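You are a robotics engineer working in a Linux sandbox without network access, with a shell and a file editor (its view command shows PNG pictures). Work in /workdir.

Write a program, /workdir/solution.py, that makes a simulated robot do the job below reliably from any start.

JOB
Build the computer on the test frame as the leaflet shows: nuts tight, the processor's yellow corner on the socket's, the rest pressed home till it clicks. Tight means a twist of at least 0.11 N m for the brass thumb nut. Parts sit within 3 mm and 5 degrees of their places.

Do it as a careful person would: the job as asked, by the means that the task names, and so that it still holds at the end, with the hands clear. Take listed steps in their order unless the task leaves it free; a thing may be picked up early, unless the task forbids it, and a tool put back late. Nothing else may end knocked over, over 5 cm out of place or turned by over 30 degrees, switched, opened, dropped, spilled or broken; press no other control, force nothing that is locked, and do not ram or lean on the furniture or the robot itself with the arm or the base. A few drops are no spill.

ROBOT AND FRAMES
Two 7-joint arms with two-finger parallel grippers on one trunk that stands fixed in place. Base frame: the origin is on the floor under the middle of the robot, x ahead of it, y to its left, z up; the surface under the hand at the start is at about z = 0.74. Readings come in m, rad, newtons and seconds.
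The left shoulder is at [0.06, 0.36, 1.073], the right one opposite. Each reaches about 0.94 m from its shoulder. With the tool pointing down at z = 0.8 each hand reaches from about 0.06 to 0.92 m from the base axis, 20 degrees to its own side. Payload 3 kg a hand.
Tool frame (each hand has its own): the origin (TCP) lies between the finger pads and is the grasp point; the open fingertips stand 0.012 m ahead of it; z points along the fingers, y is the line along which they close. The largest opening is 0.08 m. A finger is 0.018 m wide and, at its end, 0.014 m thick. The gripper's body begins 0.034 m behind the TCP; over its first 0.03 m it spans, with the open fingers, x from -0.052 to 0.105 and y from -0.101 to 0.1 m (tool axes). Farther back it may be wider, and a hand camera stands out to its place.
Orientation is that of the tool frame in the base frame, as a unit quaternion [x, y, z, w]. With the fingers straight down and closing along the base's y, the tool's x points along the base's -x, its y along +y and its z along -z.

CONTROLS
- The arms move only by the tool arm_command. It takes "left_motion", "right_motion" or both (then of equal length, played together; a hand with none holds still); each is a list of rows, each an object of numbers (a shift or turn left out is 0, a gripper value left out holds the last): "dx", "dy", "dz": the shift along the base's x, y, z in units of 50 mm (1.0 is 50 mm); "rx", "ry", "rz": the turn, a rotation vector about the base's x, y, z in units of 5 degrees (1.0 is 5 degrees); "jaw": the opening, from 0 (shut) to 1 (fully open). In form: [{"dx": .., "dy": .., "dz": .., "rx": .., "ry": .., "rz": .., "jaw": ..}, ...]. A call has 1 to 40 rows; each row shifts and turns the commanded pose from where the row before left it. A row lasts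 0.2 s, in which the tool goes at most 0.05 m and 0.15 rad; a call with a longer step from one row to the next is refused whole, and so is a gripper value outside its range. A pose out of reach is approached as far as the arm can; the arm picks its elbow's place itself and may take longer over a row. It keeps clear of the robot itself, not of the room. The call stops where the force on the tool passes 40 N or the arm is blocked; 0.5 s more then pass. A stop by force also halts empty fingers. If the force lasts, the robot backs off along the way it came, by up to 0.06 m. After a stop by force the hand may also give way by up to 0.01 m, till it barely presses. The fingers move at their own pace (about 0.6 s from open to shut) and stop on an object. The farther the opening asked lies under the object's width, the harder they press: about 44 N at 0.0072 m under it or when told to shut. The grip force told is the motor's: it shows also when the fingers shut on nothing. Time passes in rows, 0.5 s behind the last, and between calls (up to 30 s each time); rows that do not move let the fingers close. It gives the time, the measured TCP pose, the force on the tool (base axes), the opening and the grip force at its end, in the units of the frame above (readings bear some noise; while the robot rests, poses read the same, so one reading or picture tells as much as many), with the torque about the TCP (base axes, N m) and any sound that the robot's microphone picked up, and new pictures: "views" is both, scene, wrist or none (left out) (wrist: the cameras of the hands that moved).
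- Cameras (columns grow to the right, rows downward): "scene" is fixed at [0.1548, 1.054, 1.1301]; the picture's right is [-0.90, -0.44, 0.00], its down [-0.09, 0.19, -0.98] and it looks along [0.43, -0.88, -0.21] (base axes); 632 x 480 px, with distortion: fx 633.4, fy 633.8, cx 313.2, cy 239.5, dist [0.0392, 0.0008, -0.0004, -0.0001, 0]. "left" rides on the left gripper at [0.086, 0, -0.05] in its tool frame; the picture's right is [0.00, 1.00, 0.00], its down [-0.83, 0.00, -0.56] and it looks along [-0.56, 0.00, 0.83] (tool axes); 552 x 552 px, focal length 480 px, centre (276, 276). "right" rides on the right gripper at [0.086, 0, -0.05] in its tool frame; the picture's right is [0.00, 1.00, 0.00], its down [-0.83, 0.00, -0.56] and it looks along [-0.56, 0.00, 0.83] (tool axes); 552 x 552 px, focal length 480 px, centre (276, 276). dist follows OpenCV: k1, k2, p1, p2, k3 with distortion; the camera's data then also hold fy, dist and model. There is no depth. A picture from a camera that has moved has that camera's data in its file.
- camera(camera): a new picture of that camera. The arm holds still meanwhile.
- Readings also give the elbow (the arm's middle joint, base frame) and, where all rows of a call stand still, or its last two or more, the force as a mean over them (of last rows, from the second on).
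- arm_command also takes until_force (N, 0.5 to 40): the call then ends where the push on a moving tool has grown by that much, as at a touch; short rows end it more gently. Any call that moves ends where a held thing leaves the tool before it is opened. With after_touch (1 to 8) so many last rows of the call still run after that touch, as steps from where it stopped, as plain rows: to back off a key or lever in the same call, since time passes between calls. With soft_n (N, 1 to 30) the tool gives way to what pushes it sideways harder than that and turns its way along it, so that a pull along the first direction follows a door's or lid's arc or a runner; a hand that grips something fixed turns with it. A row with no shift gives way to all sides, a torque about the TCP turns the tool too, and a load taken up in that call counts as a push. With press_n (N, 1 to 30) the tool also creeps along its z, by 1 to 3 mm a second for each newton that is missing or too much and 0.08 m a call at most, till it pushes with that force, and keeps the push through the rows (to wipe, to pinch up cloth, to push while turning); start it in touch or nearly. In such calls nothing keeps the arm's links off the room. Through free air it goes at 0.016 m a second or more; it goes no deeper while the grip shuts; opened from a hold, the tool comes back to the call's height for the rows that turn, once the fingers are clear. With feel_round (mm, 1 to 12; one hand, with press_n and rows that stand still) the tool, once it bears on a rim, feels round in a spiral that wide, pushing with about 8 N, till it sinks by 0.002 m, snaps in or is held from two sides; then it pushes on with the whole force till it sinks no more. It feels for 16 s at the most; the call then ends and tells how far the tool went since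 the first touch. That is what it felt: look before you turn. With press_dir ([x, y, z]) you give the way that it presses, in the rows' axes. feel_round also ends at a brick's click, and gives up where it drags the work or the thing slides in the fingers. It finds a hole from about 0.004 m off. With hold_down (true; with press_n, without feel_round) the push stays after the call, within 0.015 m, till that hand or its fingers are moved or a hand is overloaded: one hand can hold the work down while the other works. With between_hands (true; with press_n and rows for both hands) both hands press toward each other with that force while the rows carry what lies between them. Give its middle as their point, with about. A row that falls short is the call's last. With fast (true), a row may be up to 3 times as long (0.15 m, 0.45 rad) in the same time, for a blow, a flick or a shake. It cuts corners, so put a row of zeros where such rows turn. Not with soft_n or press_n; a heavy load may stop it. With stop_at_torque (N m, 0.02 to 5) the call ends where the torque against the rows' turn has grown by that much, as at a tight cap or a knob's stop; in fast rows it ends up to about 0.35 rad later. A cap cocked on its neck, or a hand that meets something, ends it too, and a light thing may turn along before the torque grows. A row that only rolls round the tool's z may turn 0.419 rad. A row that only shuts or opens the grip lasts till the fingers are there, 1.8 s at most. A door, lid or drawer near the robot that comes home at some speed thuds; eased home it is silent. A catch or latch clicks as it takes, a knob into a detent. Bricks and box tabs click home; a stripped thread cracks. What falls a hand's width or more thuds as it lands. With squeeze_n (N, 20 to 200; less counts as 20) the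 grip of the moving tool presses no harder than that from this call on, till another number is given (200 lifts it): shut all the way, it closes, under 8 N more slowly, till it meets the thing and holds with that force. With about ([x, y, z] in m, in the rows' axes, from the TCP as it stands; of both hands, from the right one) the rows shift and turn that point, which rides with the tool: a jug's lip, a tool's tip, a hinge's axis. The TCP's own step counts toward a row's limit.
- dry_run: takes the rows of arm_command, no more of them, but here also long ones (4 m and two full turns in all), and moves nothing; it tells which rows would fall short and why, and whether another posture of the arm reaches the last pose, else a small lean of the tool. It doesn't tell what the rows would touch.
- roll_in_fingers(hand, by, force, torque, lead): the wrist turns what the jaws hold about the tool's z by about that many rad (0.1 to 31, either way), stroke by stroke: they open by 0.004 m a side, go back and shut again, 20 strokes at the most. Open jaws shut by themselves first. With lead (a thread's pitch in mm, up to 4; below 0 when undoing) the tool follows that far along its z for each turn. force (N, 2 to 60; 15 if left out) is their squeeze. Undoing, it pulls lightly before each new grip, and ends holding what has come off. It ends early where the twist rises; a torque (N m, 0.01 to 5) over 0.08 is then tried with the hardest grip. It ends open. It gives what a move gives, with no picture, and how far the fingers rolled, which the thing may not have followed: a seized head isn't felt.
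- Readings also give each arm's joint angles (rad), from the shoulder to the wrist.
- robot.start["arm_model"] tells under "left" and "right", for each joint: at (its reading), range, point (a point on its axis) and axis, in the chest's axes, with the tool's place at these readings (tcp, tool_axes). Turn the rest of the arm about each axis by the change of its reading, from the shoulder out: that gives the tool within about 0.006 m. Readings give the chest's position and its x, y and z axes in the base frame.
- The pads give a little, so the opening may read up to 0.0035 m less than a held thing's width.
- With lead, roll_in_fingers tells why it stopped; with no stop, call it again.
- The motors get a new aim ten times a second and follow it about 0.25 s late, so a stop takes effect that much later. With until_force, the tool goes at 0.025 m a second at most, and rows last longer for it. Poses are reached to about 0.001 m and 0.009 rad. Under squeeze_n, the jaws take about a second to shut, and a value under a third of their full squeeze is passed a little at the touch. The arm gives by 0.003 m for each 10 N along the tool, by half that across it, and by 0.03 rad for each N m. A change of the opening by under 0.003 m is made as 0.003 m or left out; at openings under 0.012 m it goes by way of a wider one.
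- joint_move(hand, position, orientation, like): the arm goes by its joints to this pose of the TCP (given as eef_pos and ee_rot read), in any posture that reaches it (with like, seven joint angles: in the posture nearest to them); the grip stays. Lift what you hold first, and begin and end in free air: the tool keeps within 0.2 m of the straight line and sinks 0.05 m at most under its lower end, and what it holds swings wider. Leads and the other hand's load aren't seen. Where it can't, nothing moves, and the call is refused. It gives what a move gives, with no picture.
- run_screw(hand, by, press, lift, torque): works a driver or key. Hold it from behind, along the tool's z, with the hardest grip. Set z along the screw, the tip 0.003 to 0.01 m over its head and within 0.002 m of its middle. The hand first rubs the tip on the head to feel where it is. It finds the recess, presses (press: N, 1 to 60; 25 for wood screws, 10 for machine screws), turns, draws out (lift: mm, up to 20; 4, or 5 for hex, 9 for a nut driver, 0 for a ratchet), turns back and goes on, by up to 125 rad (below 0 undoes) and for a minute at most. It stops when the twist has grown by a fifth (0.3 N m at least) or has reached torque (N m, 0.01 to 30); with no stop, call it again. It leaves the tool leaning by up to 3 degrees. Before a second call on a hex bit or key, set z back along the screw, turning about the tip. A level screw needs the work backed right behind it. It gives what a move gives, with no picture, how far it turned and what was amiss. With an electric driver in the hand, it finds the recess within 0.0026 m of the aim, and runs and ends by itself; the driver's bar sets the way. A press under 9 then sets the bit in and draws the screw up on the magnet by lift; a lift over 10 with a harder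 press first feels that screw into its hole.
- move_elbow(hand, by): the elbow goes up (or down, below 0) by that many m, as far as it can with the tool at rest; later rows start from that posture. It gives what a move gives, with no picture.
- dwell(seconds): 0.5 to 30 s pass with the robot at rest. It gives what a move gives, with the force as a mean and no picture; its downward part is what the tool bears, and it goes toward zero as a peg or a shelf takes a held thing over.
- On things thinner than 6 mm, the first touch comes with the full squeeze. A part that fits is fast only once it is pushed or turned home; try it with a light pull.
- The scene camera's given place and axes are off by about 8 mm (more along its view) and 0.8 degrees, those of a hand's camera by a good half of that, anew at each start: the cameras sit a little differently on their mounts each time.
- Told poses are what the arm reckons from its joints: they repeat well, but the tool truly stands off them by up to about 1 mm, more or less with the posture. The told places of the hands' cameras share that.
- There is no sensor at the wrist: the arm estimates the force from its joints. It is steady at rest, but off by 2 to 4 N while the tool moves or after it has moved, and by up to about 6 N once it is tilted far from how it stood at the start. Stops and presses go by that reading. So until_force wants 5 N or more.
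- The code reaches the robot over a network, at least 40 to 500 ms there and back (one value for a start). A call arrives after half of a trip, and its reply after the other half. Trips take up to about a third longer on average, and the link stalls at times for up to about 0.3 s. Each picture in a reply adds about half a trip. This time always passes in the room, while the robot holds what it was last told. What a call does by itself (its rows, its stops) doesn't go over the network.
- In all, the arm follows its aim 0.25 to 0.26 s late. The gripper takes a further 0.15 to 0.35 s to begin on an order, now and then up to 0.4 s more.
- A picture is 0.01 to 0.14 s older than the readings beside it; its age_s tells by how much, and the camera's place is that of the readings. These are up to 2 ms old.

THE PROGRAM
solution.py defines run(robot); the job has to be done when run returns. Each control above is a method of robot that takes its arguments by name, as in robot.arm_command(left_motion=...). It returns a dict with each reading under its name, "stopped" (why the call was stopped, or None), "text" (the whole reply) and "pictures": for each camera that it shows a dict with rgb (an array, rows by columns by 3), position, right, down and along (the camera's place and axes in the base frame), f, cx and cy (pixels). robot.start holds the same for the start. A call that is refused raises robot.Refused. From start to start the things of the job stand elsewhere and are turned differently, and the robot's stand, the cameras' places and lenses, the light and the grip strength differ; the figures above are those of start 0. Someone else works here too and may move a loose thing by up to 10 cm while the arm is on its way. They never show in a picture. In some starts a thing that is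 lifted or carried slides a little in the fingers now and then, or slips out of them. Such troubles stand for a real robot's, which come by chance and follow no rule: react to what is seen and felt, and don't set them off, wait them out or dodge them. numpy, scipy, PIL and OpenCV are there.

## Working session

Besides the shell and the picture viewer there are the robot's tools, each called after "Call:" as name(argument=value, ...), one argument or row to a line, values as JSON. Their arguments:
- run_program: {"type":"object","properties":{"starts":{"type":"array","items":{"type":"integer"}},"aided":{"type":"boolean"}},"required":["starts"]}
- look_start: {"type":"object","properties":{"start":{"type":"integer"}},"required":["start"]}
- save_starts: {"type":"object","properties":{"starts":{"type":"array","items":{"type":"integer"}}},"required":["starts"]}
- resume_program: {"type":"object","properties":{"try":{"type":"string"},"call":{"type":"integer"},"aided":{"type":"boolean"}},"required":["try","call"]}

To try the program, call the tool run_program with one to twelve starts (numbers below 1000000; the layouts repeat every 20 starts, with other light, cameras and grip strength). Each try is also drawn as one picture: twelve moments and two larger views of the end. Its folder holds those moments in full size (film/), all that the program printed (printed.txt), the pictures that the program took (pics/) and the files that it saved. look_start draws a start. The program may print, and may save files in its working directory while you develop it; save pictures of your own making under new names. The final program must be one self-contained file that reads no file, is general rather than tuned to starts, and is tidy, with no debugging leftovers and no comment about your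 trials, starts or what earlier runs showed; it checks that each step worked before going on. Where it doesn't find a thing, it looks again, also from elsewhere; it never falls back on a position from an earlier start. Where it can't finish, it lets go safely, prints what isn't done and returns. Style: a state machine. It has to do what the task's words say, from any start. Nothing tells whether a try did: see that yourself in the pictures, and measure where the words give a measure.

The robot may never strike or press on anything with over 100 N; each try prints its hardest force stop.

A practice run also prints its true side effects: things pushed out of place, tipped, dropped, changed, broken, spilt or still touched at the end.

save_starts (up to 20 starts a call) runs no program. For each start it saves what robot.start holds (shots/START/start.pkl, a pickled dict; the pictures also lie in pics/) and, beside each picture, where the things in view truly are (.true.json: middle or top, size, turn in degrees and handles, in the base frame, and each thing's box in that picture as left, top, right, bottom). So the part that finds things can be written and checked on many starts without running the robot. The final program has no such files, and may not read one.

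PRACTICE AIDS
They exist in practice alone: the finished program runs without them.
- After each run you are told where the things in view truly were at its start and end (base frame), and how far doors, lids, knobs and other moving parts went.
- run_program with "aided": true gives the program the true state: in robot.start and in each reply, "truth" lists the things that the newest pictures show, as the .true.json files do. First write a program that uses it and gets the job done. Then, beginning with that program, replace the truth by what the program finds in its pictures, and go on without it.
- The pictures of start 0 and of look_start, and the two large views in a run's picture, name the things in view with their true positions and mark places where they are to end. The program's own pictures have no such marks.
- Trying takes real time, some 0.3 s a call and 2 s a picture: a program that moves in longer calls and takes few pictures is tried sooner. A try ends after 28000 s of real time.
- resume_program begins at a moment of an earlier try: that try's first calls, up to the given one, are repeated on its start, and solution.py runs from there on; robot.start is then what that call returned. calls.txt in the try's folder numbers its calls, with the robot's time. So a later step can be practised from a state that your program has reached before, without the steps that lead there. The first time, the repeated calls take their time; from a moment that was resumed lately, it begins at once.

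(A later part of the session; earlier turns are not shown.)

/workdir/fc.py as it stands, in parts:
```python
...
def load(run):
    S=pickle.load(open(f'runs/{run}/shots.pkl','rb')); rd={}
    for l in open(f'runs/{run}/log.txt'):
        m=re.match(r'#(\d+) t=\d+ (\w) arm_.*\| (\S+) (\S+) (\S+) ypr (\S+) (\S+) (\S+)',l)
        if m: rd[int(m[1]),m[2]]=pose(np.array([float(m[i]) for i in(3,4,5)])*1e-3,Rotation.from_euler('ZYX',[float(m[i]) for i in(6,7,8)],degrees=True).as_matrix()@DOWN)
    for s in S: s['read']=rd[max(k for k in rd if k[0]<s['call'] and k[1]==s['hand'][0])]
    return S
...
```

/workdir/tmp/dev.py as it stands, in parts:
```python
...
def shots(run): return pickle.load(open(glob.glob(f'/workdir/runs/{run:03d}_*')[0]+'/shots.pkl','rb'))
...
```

Call:
run_program(
  starts=[307,312,314,317],
)

```text
start 307: the program ran to its end; ended at 2043 s after 624 calls; force stops 1, the hardest at 40 N; side effects: none; picture: runs/044_start307/film.png
truly, at the start (base frame, m): test frame middle [0.468, -0.014, 0.758], turned -109.0 degrees; mainboard middle [0.417, 0.289, 0.77], turned -111.0 degrees; processor middle [0.354, -0.305, 0.755], turned -90.0 degrees; brass thumb nut middle [0.554, 0.363, 0.752], turned -89.0 degrees; brass thumb nut middle [0.555, 0.308, 0.752], turned -89.0 degrees; brass thumb nut middle [0.557, 0.253, 0.752], turned -89.0 degrees; brass thumb nut middle [0.558, 0.198, 0.752], turned -89.0 degrees; processor heat sink middle [0.355, -0.38, 0.762], turned -90.0 degrees; processor fan middle [0.445, -0.38, 0.751], turned -90.0 degrees; copper chipset cooler middle [0.52, -0.21, 0.752], turned -90.0 degrees; yellow power module middle [0.414, -0.275, 0.75], turned 81.0 degrees; red memory module middle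 [0.39, -0.2, 0.761], turned -90.0 degrees; red memory module middle [0.39, -0.24, 0.761], turned -90.0 degrees; purple graphics card middle [0.548, -0.34, 0.78], turned -90.0 degrees; beige component tray middle [0.445, -0.295, 0.749], turned -90.0 degrees; black mainboard tray middle [0.456, 0.291, 0.746], turned -89.0 degrees
truly, at the end (base frame, m): test frame middle [0.468, -0.014, 0.758], turned -109.0 degrees; mainboard middle [0.469, -0.014, 0.781], turned -109.0 degrees; processor middle [0.496, -0.003, 0.771], turned -109.0 degrees; brass thumb nut middle [0.554, 0.363, 0.752], turned -89.0 degrees; brass thumb nut middle [0.555, 0.308, 0.752], turned -89.0 degrees; brass thumb nut middle [0.557, 0.253, 0.752], turned -89.0 degrees; processor heat sink middle [0.356, -0.382, 0.762], turned -90.0 degrees; processor fan middle [0.446, -0.381, 0.751], turned -90.0 degrees; copper chipset cooler middle [0.441, 0.016, 0.775], turned -109.0 degrees; yellow power module middle [0.414, -0.276, 0.75], turned 83.0 degrees; red memory module middle [0.378, -0.134, 0.743], turned -90.0 degrees; red memory module middle [0.39, -0.242, 0.761], turned -90.0 degrees; purple graphics card middle [0.51, -0.33, 0.753], turned -99.0 degrees; black mainboard tray middle [0.456, 0.291, 0.746], turned -89.0 degrees; beige component tray middle [0.445, -0.297, 0.749], turned -90.0 degrees
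Fitted: mainboard.
Trouble in insert: TEST DROP.
Trouble in inspect: the processor's yellow corner is not on the socket's.
Fitted: processor.
Trouble in insert: TEST DROP.
Fitted: chipset cooler.
Trouble in insert: TEST DROP.
Trouble in drag: no hand can get at the memory module.
Trouble in drag: no hand can get at the memory module.
Trouble in drag: no hand can get at the memory module.
Trouble in drag: no hand can get at the memory module.
Trouble in drag: no hand can get at the memory module.
Trouble in pick: the fingers met something on their way to the memory module.
Trouble in drag: no hand can get at the memory module.
Trouble in drag: no hand can get at the memory module.
Trouble in drag: no hand can get at the memory module.
Trouble in drag: no hand can get at the memory module.
The computer is built.

start 312: the program ran to its end; ended at 858 s after 313 calls; force stops 1, the hardest at 40 N; side effects: none; picture: runs/044_start312/film.png
truly, at the start (base frame, m): test frame middle [0.458, -0.004, 0.758], turned -76.0 degrees; mainboard middle [0.413, 0.268, 0.77], turned -89.0 degrees; processor middle [0.349, -0.331, 0.755], turned -87.0 degrees; brass thumb nut middle [0.542, 0.36, 0.752], turned -89.0 degrees; brass thumb nut middle [0.543, 0.305, 0.752], turned -89.0 degrees; brass thumb nut middle [0.543, 0.25, 0.752], turned -89.0 degrees; brass thumb nut middle [0.544, 0.195, 0.752], turned -89.0 degrees; processor heat sink middle [0.353, -0.406, 0.762], turned -87.0 degrees; processor fan middle [0.443, -0.402, 0.751], turned -87.0 degrees; copper chipset cooler middle [0.51, -0.229, 0.752], turned -87.0 degrees; yellow power module middle [0.434, -0.327, 0.761], turned -87.0 degrees; red memory module middle [0.38, -0.224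, 0.761], turned -87.0 degrees; red memory module middle [0.382, -0.264, 0.761], turned -87.0 degrees; purple graphics card middle [0.544, -0.357, 0.78], turned -87.0 degrees; computer leaflet middle [0.717, -0.037, 0.873], turned -92.0 degrees; black mainboard tray middle [0.443, 0.289, 0.746], turned -89.0 degrees
truly, at the end (base frame, m): test frame middle [0.458, -0.004, 0.758], turned -76.0 degrees; mainboard middle [0.458, -0.004, 0.781], turned -76.0 degrees; processor middle [0.442, 0.018, 0.778], turned -20.0 degrees; brass thumb nut middle [0.542, 0.36, 0.752], turned -89.0 degrees; brass thumb nut middle [0.543, 0.305, 0.752], turned -89.0 degrees; brass thumb nut middle [0.543, 0.25, 0.752], turned -89.0 degrees; brass thumb nut middle [0.544, 0.195, 0.752], turned -89.0 degrees; processor heat sink middle [0.353, -0.406, 0.762], turned -87.0 degrees; processor fan middle [0.443, -0.402, 0.751], turned -87.0 degrees; copper chipset cooler middle [0.51, -0.229, 0.752], turned -87.0 degrees; yellow power module middle [0.434, -0.327, 0.761], turned -87.0 degrees; red memory module middle [0.38, -0.225, 0.761], turned -87.0 degrees; red memory module middle [0.382, -0.264, 0.761], turned -87.0 degrees; purple graphics card middle [0.544, -0.357, 0.78], turned -87.0 degrees; computer leaflet middle [0.717, -0.037, 0.873], turned -92.0 degrees; black mainboard tray middle [0.443, 0.289, 0.746], turned -89.0 degrees
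Fitted: mainboard.
Trouble in insert: TEST DROP.
Trouble in insert: TEST DROP.
Trouble in hand_over: the processor has swung in the fingers.
Trouble in set_aside: there is no place to lay the processor down.
Trouble in hand_over: the processor is not where it was.
Trouble in hand_over: the processor is not where it was.
Trouble in set_aside: there is no place to lay the processor down.
Trouble in hand_over: the processor is not where it was.
Trouble in hand_over: the processor is not where it was.
Trouble in set_aside: there is no place to lay the processor down.
Trouble in hand_over: the processor is not where it was.
Trouble in hand_over: the processor is not where it was.
Trouble in set_aside: there is no place to lay the processor down.
Trouble in finish: the left hand was stopped on its way.
Not done: processor, chipset cooler, memory module, memory module.

start 314: the program ran to its end; ended at 3735 s after 1033 calls; force stops 0; side effects: none; picture: runs/044_start314/film.png
truly, at the start (base frame, m): test frame middle [0.391, -0.12, 0.758], turned 172.0 degrees; mainboard middle [0.329, 0.149, 0.77], turned -137.0 degrees; processor middle [0.309, -0.404, 0.755], turned -89.0 degrees; brass thumb nut middle [0.487, 0.266, 0.752], turned -87.0 degrees; brass thumb nut middle [0.49, 0.212, 0.752], turned -87.0 degrees; brass thumb nut middle [0.493, 0.157, 0.752], turned -87.0 degrees; brass thumb nut middle [0.497, 0.102, 0.752], turned -87.0 degrees; processor heat sink middle [0.312, -0.479, 0.762], turned -89.0 degrees; processor fan middle [0.402, -0.478, 0.751], turned -89.0 degrees; copper chipset cooler middle [0.474, -0.306, 0.752], turned -89.0 degrees; yellow power module middle [0.395, -0.403, 0.761], turned -89.0 degrees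; red memory module middle [0.343, -0.299, 0.761], turned -89.0 degrees; red memory module middle [0.344, -0.339, 0.761], turned -89.0 degrees; purple graphics card middle [0.504, -0.436, 0.78], turned -89.0 degrees; computer leaflet middle [0.672, -0.1, 0.873], turned -91.0 degrees; beige component tray middle [0.4, -0.393, 0.749], turned -89.0 degrees
truly, at the end (base frame, m): test frame middle [0.391, -0.12, 0.758], turned 172.0 degrees; mainboard middle [0.391, -0.12, 0.781], turned -98.0 degrees; processor middle [0.376, -0.244, 0.749], turned -88.0 degrees; brass thumb nut middle [0.488, 0.268, 0.752], turned -87.0 degrees; brass thumb nut middle [0.491, 0.213, 0.752], turned -87.0 degrees; brass thumb nut middle [0.493, 0.158, 0.752], turned -87.0 degrees; brass thumb nut middle [0.496, 0.104, 0.752], turned -87.0 degrees; processor heat sink middle [0.312, -0.479, 0.762], turned -89.0 degrees; processor fan middle [0.402, -0.478, 0.751], turned -89.0 degrees; copper chipset cooler middle [0.358, -0.095, 0.775], turned -98.0 degrees; yellow power module middle [0.38, -0.195, 0.783], turned 82.0 degrees; red memory module middle [0.343, -0.298, 0.761], turned -89.0 degrees; red memory module middle [0.344, -0.339, 0.761], turned -89.0 degrees; purple graphics card middle [0.504, -0.436, 0.78], turned -89.0 degrees; black mainboard tray middle [0.391, 0.193, 0.746], turned -87.0 degrees; beige component tray middle [0.4, -0.393, 0.749], turned -89.0 degrees
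Fitted: mainboard.
Trouble in insert: TEST DROP.
Trouble in insert: TEST DROP.
Trouble in pick: the left hand was stopped on its way.
Trouble in pick: the left hand was stopped on its way.
Trouble in pick: the left hand was stopped on its way.
Trouble in pick: the left hand was stopped on its way.
Trouble in pick: the left hand was stopped on its way.
Trouble in pick: the left hand was stopped on its way.
Trouble in pick: the left hand was stopped on its way.
Trouble in pick: the left hand was stopped on its way.
Trouble in pick: the left hand was stopped on its way.
Trouble in pick: the left hand was stopped on its way.
Trouble in pick: the left hand was stopped on its way.
Trouble in pick: the left hand was stopped on its way.
Trouble in insert: TEST DROP.
Fitted: chipset cooler.
Trouble in insert: TEST DROP.
Trouble in find: the power module is not to be found.
Trouble in pick: the fingers met something on their way to the power module.
Fitted: power module.
The computer is built.

start 317: the program ran to its end; ended at 2006 s after 557 calls; force stops 0; side effects: none; picture: runs/044_start317/film.png
truly, at the start (base frame, m): test frame middle [0.457, -0.007, 0.758], turned -72.0 degrees; mainboard middle [0.479, 0.265, 0.77], turned -90.0 degrees; processor middle [0.397, -0.305, 0.755], turned -89.0 degrees; brass thumb nut middle [0.609, 0.355, 0.752], turned -90.0 degrees; brass thumb nut middle [0.609, 0.3, 0.752], turned -90.0 degrees; brass thumb nut middle [0.609, 0.245, 0.752], turned -90.0 degrees; brass thumb nut middle [0.609, 0.19, 0.752], turned -90.0 degrees; processor heat sink middle [0.4, -0.38, 0.762], turned -89.0 degrees; processor fan middle [0.49, -0.378, 0.751], turned -89.0 degrees; copper chipset cooler middle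 [0.56, -0.206, 0.752], turned -89.0 degrees; yellow power module middle [0.521, -0.329, 0.75], turned 95.0 degrees; red memory module middle [0.43, -0.199, 0.761], turned -89.0 degrees; red memory module middle [0.431, -0.239, 0.761], turned -89.0 degrees; purple graphics card middle [0.592, -0.336, 0.78], turned -89.0 degrees; beige component tray middle [0.488, -0.293, 0.749], turned -89.0 degrees; black mainboard tray middle [0.509, 0.285, 0.746], turned -90.0 degrees
truly, at the end (base frame, m): test frame middle [0.457, -0.006, 0.758], turned -72.0 degrees; mainboard middle [0.456, -0.006, 0.781], turned -72.0 degrees; processor middle [0.47, 0.02, 0.771], turned -72.0 degrees; brass thumb nut middle [0.609, 0.355, 0.752], turned -90.0 degrees; brass thumb nut middle [0.609, 0.3, 0.752], turned -90.0 degrees; brass thumb nut middle [0.609, 0.245, 0.752], turned -90.0 degrees; brass thumb nut middle [0.36, 0.043, 0.778], turned 13.0 degrees; processor heat sink middle [0.4, -0.38, 0.762], turned -89.0 degrees; processor fan middle [0.49, -0.378, 0.751], turned -89.0 degrees; copper chipset cooler middle [0.56, -0.206, 0.752], turned -89.0 degrees; yellow power module middle [0.521, -0.329, 0.75], turned 94.0 degrees; red memory module middle [0.451, -0.136, 0.749], turned -72.0 degrees; red memory module middle [0.431, -0.239, 0.761], turned -89.0 degrees; purple graphics card middle [0.592, -0.336, 0.78], turned -89.0 degrees; beige component tray middle [0.488, -0.293, 0.749], turned -89.0 degrees; black mainboard tray middle [0.509, 0.285, 0.746], turned -90.0 degrees
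Fitted: mainboard.
Trouble in insert: TEST DROP.
Fitted: thumb nut.
Trouble in insert: the right hand was stopped on its way.
Trouble in insert: TEST DROP.
Trouble in set_aside: the right hand was stopped on its way.
Fitted: processor.
Trouble in insert: TEST DROP.
Trouble in drag: no hand can get at the memory module.
Trouble in drag: no hand can get at the memory module.
Trouble in drag: no hand can get at the memory module.
Trouble in drag: no hand can get at the memory module.
Trouble in drag: no hand can get at the memory module.
Trouble in drag: no hand can get at the memory module.
Trouble in drag: no hand can get at the memory module.
Trouble in drag: no hand can get at the memory module.
Trouble in drag: no hand can get at the memory module.
Trouble in drag: no hand can get at the memory module.
Trouble in drag: no hand can get at the memory module.
Trouble in drag: no hand can get at the memory module.
The computer is built.
```

```bash
cd /workdir; for s in 307 317; do echo "=== $s"; cut -c1-210 runs/044_start$s/log.txt | grep -E "^(==|!!|DROP|    plan|    track 6)|stopped|thud" | sed -n '/DROPPED/,$p' | grep -v -E "== (recover|choose|inspect|push)" | head -64; done
```

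```text
=== 307
DROPPED processor 0.71
!! TROUBLE insert TEST DROP
== find:processor try 1 real 258 call 122
    track 6 [[ 436. -154.  750.] t156 0.54] [[ 436. -154.  750.] t156 0.54] [[ 436. -154.  750.] t156 0.54] [[ 436. -154.  750.] t156 0.54] 65s []
== pick:processor try 1 real 416 call 139
    plan processor 2.81 left hold 0.00 6.00 -11.32 / 90.00 -30.00 180.00 open 50.4 yaw -102 | 0.45 right hold 0.00 0.00 12.40 / 180.00 0.00 0.00 open 49.4 yaw -180 | 1.78 right hold 0.00 0.00 12.40 / 180.00 0.0
== hand_over:processor try 1 real 465 call 158
== insert:processor try 1 real 501 call 175
!! TROUBLE inspect the processor's yellow corner is not on the socket's
== find:processor try 2 real 538 call 197
    track 6 [[498.  -3. 771.] t0 0.69] [[496.  -6. 771.] t0 0.29] [[497.   0. 774.] t19 0.22] [[499.  -3. 776.] t28 0.22] 40s []
== pick:processor try 2 real 649 call 213
    plan processor 2.42 right hold 0.00 0.00 12.63 / -90.00 0.00 0.00 open 50.4 yaw 71 | none | none
== set_aside:processor try 2 real 673 call 222
== find:processor try 3 real 691 call 229
    track 6 [[427. 236. 748.] t0 0.78] [[427. 237. 752.] t20 0.21] [[427. 233. 747.] t2 0.17] [[427. 246. 758.] t59 0.03] 32s []
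== pick:processor try 3 real 778 call 246
    plan processor 0.96 left hold 0.00 0.00 12.40 / 0.00 0.00 0.00 open 49.4 yaw -179 | none | 1.41 left hold 0.00 0.00 12.40 / 0.00 0.00 0.00 open 49.4 yaw -109
== insert:processor try 3 real 817 call 265
== find:chipset cooler try 0 real 843 call 283
== pick:chipset cooler try 0 real 849 call 287
    plan chipset cooler 0.34 right hold 0.00 0.00 19.00 / 90.00 0.00 0.00 open 39.9 yaw 0 | none | 0.78 right hold 0.00 0.00 19.00 / 90.00 0.00 0.00 open 39.9 yaw -19
== insert:chipset cooler try 0 real 874 call 303
DROPPED chipset cooler 0.91
!! TROUBLE insert TEST DROP
== find:chipset cooler try 1 real 877 call 305
    track 6 [[446.   3. 780.] t1 0.78] [[449.   6. 780.] t1 0.65] [[443.  -0. 780.] t1 0.65] [[445.   3. 781.] t177 0.45] [[442.   7. 780.] t1 0.51] [[447.   2. 781.] t19 0.33] 22s []
== pick:chipset cooler try 1 real 932 call 321
    plan chipset cooler 0.91 right hold 0.00 0.00 19.00 / -90.00 0.00 0.00 open 35.9 yaw -42 | none | 0.82 right hold 0.00 0.00 19.00 / -90.00 0.00 0.00 open 39.9 yaw -19
== insert:chipset cooler try 1 real 960 call 338
#363 t=968 r arm_ motion=2 views=none | 442.0 16.0 796.1 ypr -18.6 -0.0 -0.1 F [-0.2, -1.4, 0.6] T [0.1, 0.02, -0.07] w 1.3/2 heard: snap stopped in row 2 (right hand): the force on the tool passed its limit at
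== find:memory module try 0 real 1000 call 369
== pick:memory module try 0 real 1004 call 372
    plan memory module 0.26 right hold 0.00 0.00 31.00 / 90.00 0.00 0.00 open 17.6 yaw -0 | none | 0.43 right hold 0.00 0.00 31.00 / 90.00 0.00 0.00 open 17.6 yaw -19
== insert:memory module try 0 real 1024 call 386
DROPPED memory module 0.21
!! TROUBLE insert TEST DROP
== find:memory module try 1 real 1027 call 388
    track 6 [[ 411. -149.  743.] t90 0.58] [[ 405. -149.  744.] t89 0.28] [[ 402. -149.  744.] t74 0.25] [[ 375. -149.  744.] t89 0.21] [[ 399. -149.  744.] t87 0.21] [[ 402. -152.  759.] t93 0.20] 56s []
== pick:memory module try 1 real 1130 call 405
== drag:memory module try 1 real 1137 call 405
!! TROUBLE drag no hand can get at the memory module
== find:memory module try 2 real 1140 call 405
    track 6 [[ 411. -149.  743.] t91 0.56] [[ 405. -149.  744.] t88 0.26] [[ 417. -149.  744.] t89 0.26] [[ 375. -149.  743.] t89 0.24] [[ 423. -149.  744.] t75 0.22] [[ 439. -148.  745.] t78 0.15] 81s []
== pick:memory module try 2 real 1299 call 421
== drag:memory module try 2 real 1305 call 421
== find:memory module try 3 real 1335 call 427
    track 6 [[ 364. -147.  743.] t90 0.56] [[ 327. -147.  744.] t89 0.26] [[ 399. -239.  761.] t14 0.16] [[ 370. -149.  765.] t88 0.15] [[ 364. -153.  742.] t81 0.00] 70s []
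== pick:memory module try 3 real 1463 call 445
== drag:memory module try 3 real 1467 call 445
!! TROUBLE drag no hand can get at the memory module
== find:memory module try 4 real 1470 call 445
    track 6 [[ 363. -147.  743.] t90 0.54] [[ 359. -147.  743.] t90 0.30] [[ 356. -147.  745.] t87 0.28] [[ 327. -147.  744.] t89 0.25] [[ 389. -238.  764.] t11 0.24] [[ 353. -148.  743.] t92 0.20] 54s []
== pick:memory module try 4 real 1590 call 461
== drag:memory module try 4 real 1593 call 461
!! TROUBLE drag no hand can get at the memory module
== find:memory module try 5 real 1595 call 461
    track 6 [[ 363. -147.  743.] t90 0.56] [[ 356. -147.  745.] t86 0.29] [[ 368. -147.  744.] t87 0.29] [[ 327. -147.  744.] t88 0.25] [[ 319. -147.  745.] t85 0.17] [[ 364. -152.  742.] t82 0.00] 53s []
== pick:memory module try 5 real 1716 call 477
== drag:memory module try 5 real 1720 call 477
!! TROUBLE drag no hand can get at the memory module
== find:memory module try 6 real 1722 call 477
    track 6 [[ 363. -147.  743.] t90 0.56] [[ 357. -147.  743.] t88 0.30] [[ 327. -147.  744.] t89 0.26] [[ 340. -147.  743.] t87 0.14] [[ 393. -147.  743.] t89 0.09] [[ 331. -151.  760.] t36 0.09] 57s []
== pick:memory module try 6 real 1853 call 494
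=== 317
DROPPED thumb nut 0.29
!! TROUBLE insert TEST DROP
== find:thumb nut try 1 real 226 call 98
    track 6 [[533. 144. 749.] t0 0.42] [[534. 145. 749.] t15 0.33] [[534. 146. 749.] t17 0.33] [[536. 142. 749.] t21 0.21] [[533. 144. 752.] t178 0.21] 39s []
== pick:thumb nut try 1 real 329 call 115
    plan thumb nut 1.41 left hold 0.00 0.00 23.50 / 0.00 0.00 0.00 open 28.0 yaw -113 | none | 0.86 left hold 0.00 0.00 23.50 / 0.00 0.00 0.00 open 28.0 yaw -26
== insert:thumb nut try 1 real 359 call 130
== screw:thumb nut try 1 real 400 call 152
== find:processor try 0 real 400 call 152
== pick:processor try 0 real 407 call 156
== find:processor try 0 real 448 call 176
== pick:processor try 0 real 462 call 179
    plan processor 0.28 right hold 0.00 0.00 12.40 / 180.00 0.00 0.00 open 49.4 yaw 92 | none | 1.17 right hold 0.00 0.00 12.40 / 180.00 0.00 0.00 open 49.4 yaw 109
== insert:processor try 0 real 488 call 192
#193 t=509 r arm_ motion=14 | 457.4 -38.3 887.8 ypr 78.0 0.2 -0.1 F [-0.2, 1.9, -0.2] T [-0.06, 0.0, -0.07] w 0.0/32 stopped in row 12 (right hand): the held thing left the tool; the commanded pose is now the m
!! TROUBLE insert the right hand was stopped on its way
== find:processor try 1 real 491 call 194
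    track 6 [[426. -85. 773.] t14 0.58] [[425. -84. 784.] t21 0.15] [[418. -73. 777.] t58 0.15] [[421. -81. 785.] t61 0.14] [[425. -83. 773.] t17 0.05] 62s []
== pick:processor try 1 real 629 call 211
    plan processor 2.16 right hold 0.00 0.00 12.40 / 180.00 0.00 0.00 open 49.4 yaw 33 | none | 1.32 right hold 0.00 0.00 12.40 / 180.00 0.00 0.00 open 49.4 yaw 109
== insert:processor try 1 real 663 call 226
DROPPED processor 0.39
!! TROUBLE insert TEST DROP
== find:processor try 1 real 667 call 228
    track 6 [[ 428. -158.  753.] t21 0.52] [[ 425. -161.  755.] t29 0.19] [[ 423. -163.  755.] t55 0.13] [[ 389. -153.  761.] t123 0.11] [[ 486. -145.  745.] t168 0.03] 32s []
== pick:processor try 1 real 741 call 245
    plan processor 4.11 right hold 11.22 0.00 13.47 / 180.00 0.00 0.00 open 41.6 yaw 55 | none | none
== set_aside:processor try 1 real 770 call 254
#256 t=744 r arm_ motion=25 | 322.9 -30.2 811.8 ypr 66.8 11.7 -8.4 F [-1.3, -1.4, -0.2] T [0.16, -0.17, -0.05] w 26.3/0 stopped in row 11 (right hand): the held thing left the tool; the commanded pose is now th
!! TROUBLE set_aside the right hand was stopped on its way
== find:processor try 2 real 781 call 257
    track 6 [[324. -85. 742.] t1 0.55] [[319. -85. 754.] t38 0.17] [[315. -82. 755.] t58 0.10] [[ 317. -140.  771.] t123 0.09] [[ 317. -141.  766.] t122 0.08] [[324. -80. 759.] t59 0.08] 33s []
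== pick:processor try 2 real 862 call 275
#281 t=838 r arm_ motion=8 _force=7 | 322.8 -90.8 752.1 ypr 78.6 -0.9 -0.2 F [-1.4, -0.1, 3.0] T [0.03, -0.13, -0.02] w 50.1/0 stopped in row 8 (right hand): the force on the tool changed by as much as was aske
    plan processor 2.34 right hold 5.61 0.00 13.47 / 180.00 0.00 0.00 open 50.4 yaw 79 | none | none
== set_aside:processor try 2 real 886 call 284
== find:processor try 3 real 902 call 289
    track 6 [[484. 226. 748.] t0 0.54] [[484. 222. 748.] t2 0.04] [[484. 233. 760.] t48 0.02] [[488. 226. 748.] t9 0.01] [[479. 228. 760.] t33 0.01] [[477. 227. 755.] t48 0.00] 27s []
== pick:processor try 3 real 967 call 305
    plan processor 1.04 left hold 0.00 0.00 12.40 / 0.00 0.00 0.00 open 49.4 yaw -90 | none | 1.48 left hold 0.00 0.00 12.40 / 0.00 0.00 0.00 open 49.4 yaw -72
== insert:processor try 3 real 1002 call 321
== find:memory module try 0 real 1023 call 335
== pick:memory module try 0 real 1030 call 339
    plan memory module 0.27 right hold 0.00 0.00 31.00 / 90.00 0.00 0.00 open 17.6 yaw 2 | none | 0.41 right hold 0.00 0.00 31.00 / 90.00 0.00 0.00 open 17.6 yaw 18
== insert:memory module try 0 real 1059 call 354
DROPPED memory module 0.37
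!! TROUBLE insert TEST DROP
== find:memory module try 1 real 1062 call 356
    track 6 [[ 451. -136.  749.] t68 0.68] [[ 416. -144.  751.] t67 0.37] [[ 407. -146.  751.] t68 0.22] [[ 449. -129.  751.] t103 0.00] [[ 414. -137.  752.] t100 0.00] 56s []
== pick:memory module try 1 real 1185 call 372
== drag:memory module try 1 real 1194 call 372
!! TROUBLE drag no hand can get at the memory module
== find:memory module try 2 real 1202 call 372
    track 6 [[ 451. -136.  749.] t68 0.67] [[ 461. -133.  748.] t68 0.35] [[ 416. -144.  751.] t67 0.32] [[ 451. -135.  749.] t111 0.23] [[ 449. -129.  751.] t101 0.00] [[ 414. -137.  752.] t100 0.00] 64s []
== pick:memory module try 2 real 1352 call 390
== drag:memory module try 2 real 1355 call 390
!! TROUBLE drag no hand can get at the memory module
== find:memory module try 3 real 1360 call 390
    track 6 [[ 451. -136.  749.] t68 0.69] [[ 416. -144.  750.] t67 0.38] [[ 460. -134.  748.] t68 0.35] [[ 451. -135.  751.] t75 0.19] [[ 450. -132.  751.] t75 0.11] [[ 414. -137.  752.] t100 0.00] 62s []
== pick:memory module try 3 real 1503 call 406
== drag:memory module try 3 real 1511 call 406
!! TROUBLE drag no hand can get at the memory module
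== find:memory module try 4 real 1518 call 406
    track 6 [[ 451. -136.  749.] t68 0.68] [[ 416. -144.  750.] t68 0.32] [[ 451. -137.  757.] t116 0.22] [[ 451. -135.  753.] t106 0.09] [[ 418. -150.  748.] t77 0.08] [[ 450. -129.  751.] t100 0.00] 48s []
```

```bash
cd /workdir; echo "=== 312"; cut -c1-260 runs/044_start312/log.txt | sed -n '/DROPPED/,$p' | grep -E "^(==|!!|DROP|    plan|    track 6|    held|    grip|    exam)|stopped|thud" | grep -v -E "== (recover|choose|inspect|push)" | head -44; echo "=== 314";  cut -c1-330 runs/044_start314/log.txt | sed -n '/DROPPED/,$p' | grep -E "^(==|!!|DROP|    plan|    track 6)|stopped|thud|reach" | grep -v -E "== (recover|choose|inspect|push)" | sed -n '1,26p'
```

```text
=== 312
DROPPED processor 0.43
!! TROUBLE insert TEST DROP
== find:processor try 1 real 265 call 125
    track 6 [[ 404. -210.  761.] t124 0.47] [[ 404. -210.  761.] t124 0.47] [[ 404. -210.  761.] t124 0.45] [[ 404. -210.  761.] t124 0.45] 51s []
== pick:processor try 1 real 627 call 142
    examine processor 1v 0.37 @ 403.77 -207.97 761.07 / 175.52 -0.02 -124.13 d -0.20 -0.11 -0.69 / 0.02 0.01 0.23 0.1s
    examine processor 2v 0.48/0.47 @ 403.78 -207.93 760.98 / 175.58 -0.06 -124.12 d 0.01 0.04 -0.09 / -0.01 0.04 0.06 0.0s
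    examine processor 2v 0.49/0.47 @ 403.78 -207.92 760.99 / 175.56 -0.10 -124.11 d -0.00 0.02 0.01 / -0.01 0.04 -0.02 0.0s
    grip -0.16 -0.08 -0.57 / 0.04 0.21 -0.10 396
    plan processor 3.23 left hold 0.00 -2.73 -11.31 / -90.00 -44.00 180.00 open 50.4 yaw -95 | 0.34 right hold 0.00 0.00 12.40 / 180.00 0.00 0.00 open 49.4 yaw 0 | 1.73 right hold 0.00 0.00 12.40 / 180.00 0.00 0.00 open 49.4 yaw 104
== hand_over:processor try 1 real 668 call 160
    held 1.66 -0.07 1.52 / -0.00 -3.93 0.00 0.29
    examine processor 1v 0.36 @ 435.52 21.63 986.29 / -179.18 -0.00 -26.78 d 1.05 2.07 -3.18 / 0.00 -0.03 0.58 0.3s
    examine processor 2v 0.26/0.22 @ 434.69 21.47 989.14 / -179.79 0.00 -26.84 d -0.84 -0.17 2.85 / 0.06 -0.00 -0.60 0.1s
    examine processor 2v 0.27/0.27 @ 436.09 21.50 989.13 / -179.56 0.02 -26.88 d 1.41 0.03 -0.01 / 0.04 -0.02 0.22 0.1s
    grip 0.01 -0.05 -0.32 / -0.30 -0.04 0.15 386
== insert:processor try 1 real 696 call 177
DROPPED processor 0.12
!! TROUBLE insert TEST DROP
== find:processor try 1 real 700 call 179
    track 6 [[ 376. -308.  749.] t169 0.59] [[ 376. -308.  749.] t169 0.59] [[ 376. -308.  749.] t169 0.59] [[ 376. -308.  749.] t169 0.59] [[ 374. -309.  750.] t180 0.42] [[ 373. -309.  750.] t169 0.36] 34s []
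== pick:processor try 1 real 787 call 196
    examine processor 1v 0.55 @ 375.53 -308.93 750.61 / 99.59 -0.08 -168.80 d -1.16 -0.71 -0.54 / 0.03 0.04 0.04 0.4s
    examine processor 2v 0.53/0.51 @ 375.48 -308.45 750.79 / 99.63 -0.13 -168.81 d -0.05 0.48 0.18 / 0.05 -0.00 0.04 0.0s
    examine processor 2v 0.54/0.54 @ 375.47 -308.45 750.77 / 99.67 -0.16 -168.80 d -0.01 0.01 -0.02 / 0.03 0.01 0.05 0.0s
    grip 0.26 -0.11 -2.05 / -0.13 0.10 0.09 284
    plan processor 4.18 left hold 0.00 -8.72 -12.03 / -90.00 -15.00 180.00 open 43.4 yaw -170 | none | none
== set_aside:processor try 1 real 822 call 208
== find:processor try 2 real 838 call 213
    track 6 [[414. 228. 747.] t180 0.69] [[414. 228. 747.] t180 0.69] [[414. 228. 747.] t180 0.69] [[414. 228. 747.] t180 0.69] [[412. 233. 757.] t130 0.20] [[414. 236. 754.] t125 0.16] 30s []
== pick:processor try 2 real 917 call 231
    examine processor 1v 0.62 @ 414.84 227.53 749.57 / -89.28 0.05 -179.72 d 0.90 -0.46 0.12 / -0.08 0.00 -0.12 0.3s
    examine processor 2v 0.59/0.56 @ 414.62 227.92 748.77 / -89.25 0.04 -179.76 d -0.21 0.39 -0.79 / -0.01 0.04 0.03 0.0s
    examine processor 2v 0.57/0.52 @ 415.00 227.95 748.41 / -89.22 0.03 -179.84 d 0.38 0.03 -0.36 / -0.01 0.08 0.04 0.1s
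    grip 0.82 -0.07 -0.13 / -0.04 0.18 0.16 324
    plan processor 2.95 left hold 0.00 5.22 -11.32 / -90.00 -30.00 180.00 open 50.4 yaw 1 | 0.41 right hold 0.00 0.00 12.40 / 180.00 0.00 0.00 open 49.4 yaw 0 | 1.68 right hold 0.00 0.00 12.40 / 180.00 0.00 0.00 open 49.4 yaw 104
== hand_over:processor try 2 real 949 call 248
    held -2.15 -0.13 14.17 / -0.13 -46.53 0.20 0.61
!! TROUBLE hand_over the processor has swung in the fingers
== set_aside:processor try 3 real 959 call 252
!! TROUBLE set_aside there is no place to lay the processor down
    plan processor 2.95 left hold -0.17 -8.05 -16.72 / -90.56 -76.53 -179.65 open 50.4 yaw 1 | 0.54 right hold 0.00 0.00 12.40 / 180.00 0.00 0.00 open 49.4 yaw 0 | 1.99 right hold 0.00 0.00 12.40 / 180.00 0.00 0.00 open 49.4 yaw 104
== hand_over:processor try 4 real 962 call 253
    held -2.15 -0.13 14.17 / -0.13 -46.53 0.20 0.65
=== 314
DROPPED processor 0.74
!! TROUBLE insert TEST DROP
== find:processor try 1 real 262 call 127
    track 6 [[ 382. -180.  777.] t9 0.63] [[ 378. -182.  778.] t6 0.32] [[ 384. -178.  777.] t24 0.25] [[ 380. -176.  777.] t11 0.17] 71s []
== pick:processor try 1 real 422 call 144
#150 t=398 r arm_ motion=9 _force=7 | 392.1 -191.7 789.1 ypr 122.1 6.3 6.1 F [-1.3, 0.0, 2.6] T [0.19, -0.01, 0.18] w 50.0/0 stopped in row 9 (right hand): the force on the tool changed by as much as was asked; the commanded pose now lies on the row's line, as far along as the tool got
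    plan processor 2.40 right hold 0.00 16.46 13.47 / -90.00 0.00 0.00 open 50.4 yaw 122 | none | none
== set_aside:processor try 1 real 453 call 153
== find:processor try 2 real 478 call 160
    track 6 [[362. 136. 747.] t0 0.77] [[366. 136. 746.] t9 0.26] [[361. 132. 747.] t1 0.23] [[357. 135. 758.] t31 0.04] [[361. 141. 758.] t43 0.04] 50s []
== pick:processor try 2 real 598 call 181
    plan processor 2.02 right hold 0.00 0.00 12.40 / 180.00 0.00 0.00 open 42.4 yaw 93 | none | 1.18 right hold 0.00 0.00 12.40 / 180.00 0.00 0.00 open 49.4 yaw 81
== insert:processor try 2 real 634 call 196
DROPPED processor 0.61
!! TROUBLE insert TEST DROP
== find:processor try 1 real 638 call 198
    track 6 [[ 376. -245.  749.] t18 0.61] [[ 407. -244.  746.] t155 0.34] [[ 413. -244.  748.] t172 0.30] [[ 410. -244.  751.] t177 0.27] [[ 410. -244.  751.] t177 0.27] [[ 414. -244.  748.] t168 0.23] 26s []
== pick:processor try 1 real 708 call 216
#221 t=648 l arm_ motion=31 | 314.9 -270.5 979.8 ypr -111.3 27.2 -4.0 F [-1.8, -0.6, -0.4] T [0.18, -0.05, 0.13] w 46.1/0 left hand out of reach, approached as far as the arm can: row 24 (row 24: the arm would meet the other arm; short by 0.018 m and 0.035 rad)
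!! TROUBLE pick the left hand was stopped on its way
== find:processor try 2 real 736 call 223
    track 6 [[ 376. -245.  749.] t18 0.60] [[ 407. -244.  747.] t156 0.34] [[ 414. -244.  747.] t170 0.30] [[ 413. -244.  748.] t173 0.27] [[ 410. -244.  751.] t177 0.27] [[ 410. -244.  751.] t177 0.27] 27s []
== pick:processor try 2 real 817 call 240
#244 t=740 l arm_ motion=28 | 314.0 -287.2 986.6 ypr -113.6 27.1 -4.1 F [1.0, 0.0, 0.4] T [0.15, 0.31, 0.07] w 46.1/0 left hand out of reach, approached as far as the arm can: row 22 (row 22: the arm would meet the other arm; short by 0.012 m and 0.0 rad)
!! TROUBLE pick the left hand was stopped on its way
== find:processor try 3 real 842 call 246
```

```bash
cd /workdir; export OMP_NUM_THREADS=1; python3 - <<'E'
import cv2,pickle,numpy as np
ims=[]
for st,calls in((307,[396,400,441]),(317,[365,368,372]),(314,[])):
    if not calls: continue
    S=pickle.load(open(f'runs/044_start{st}/shots.pkl','rb'))
    for c in calls:
        s=min(S,key=lambda s:abs(s['call']-c)); ims.append(cv2.cvtColor(np.asarray(s['rgb']),cv2.COLOR_RGB2BGR))
    del S
cv2.imwrite('tmp/a.png',np.vstack([np.hstack(ims[i:i+3]) for i in range(0,len(ims),3)]))
E
```

```text
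(no output)
```

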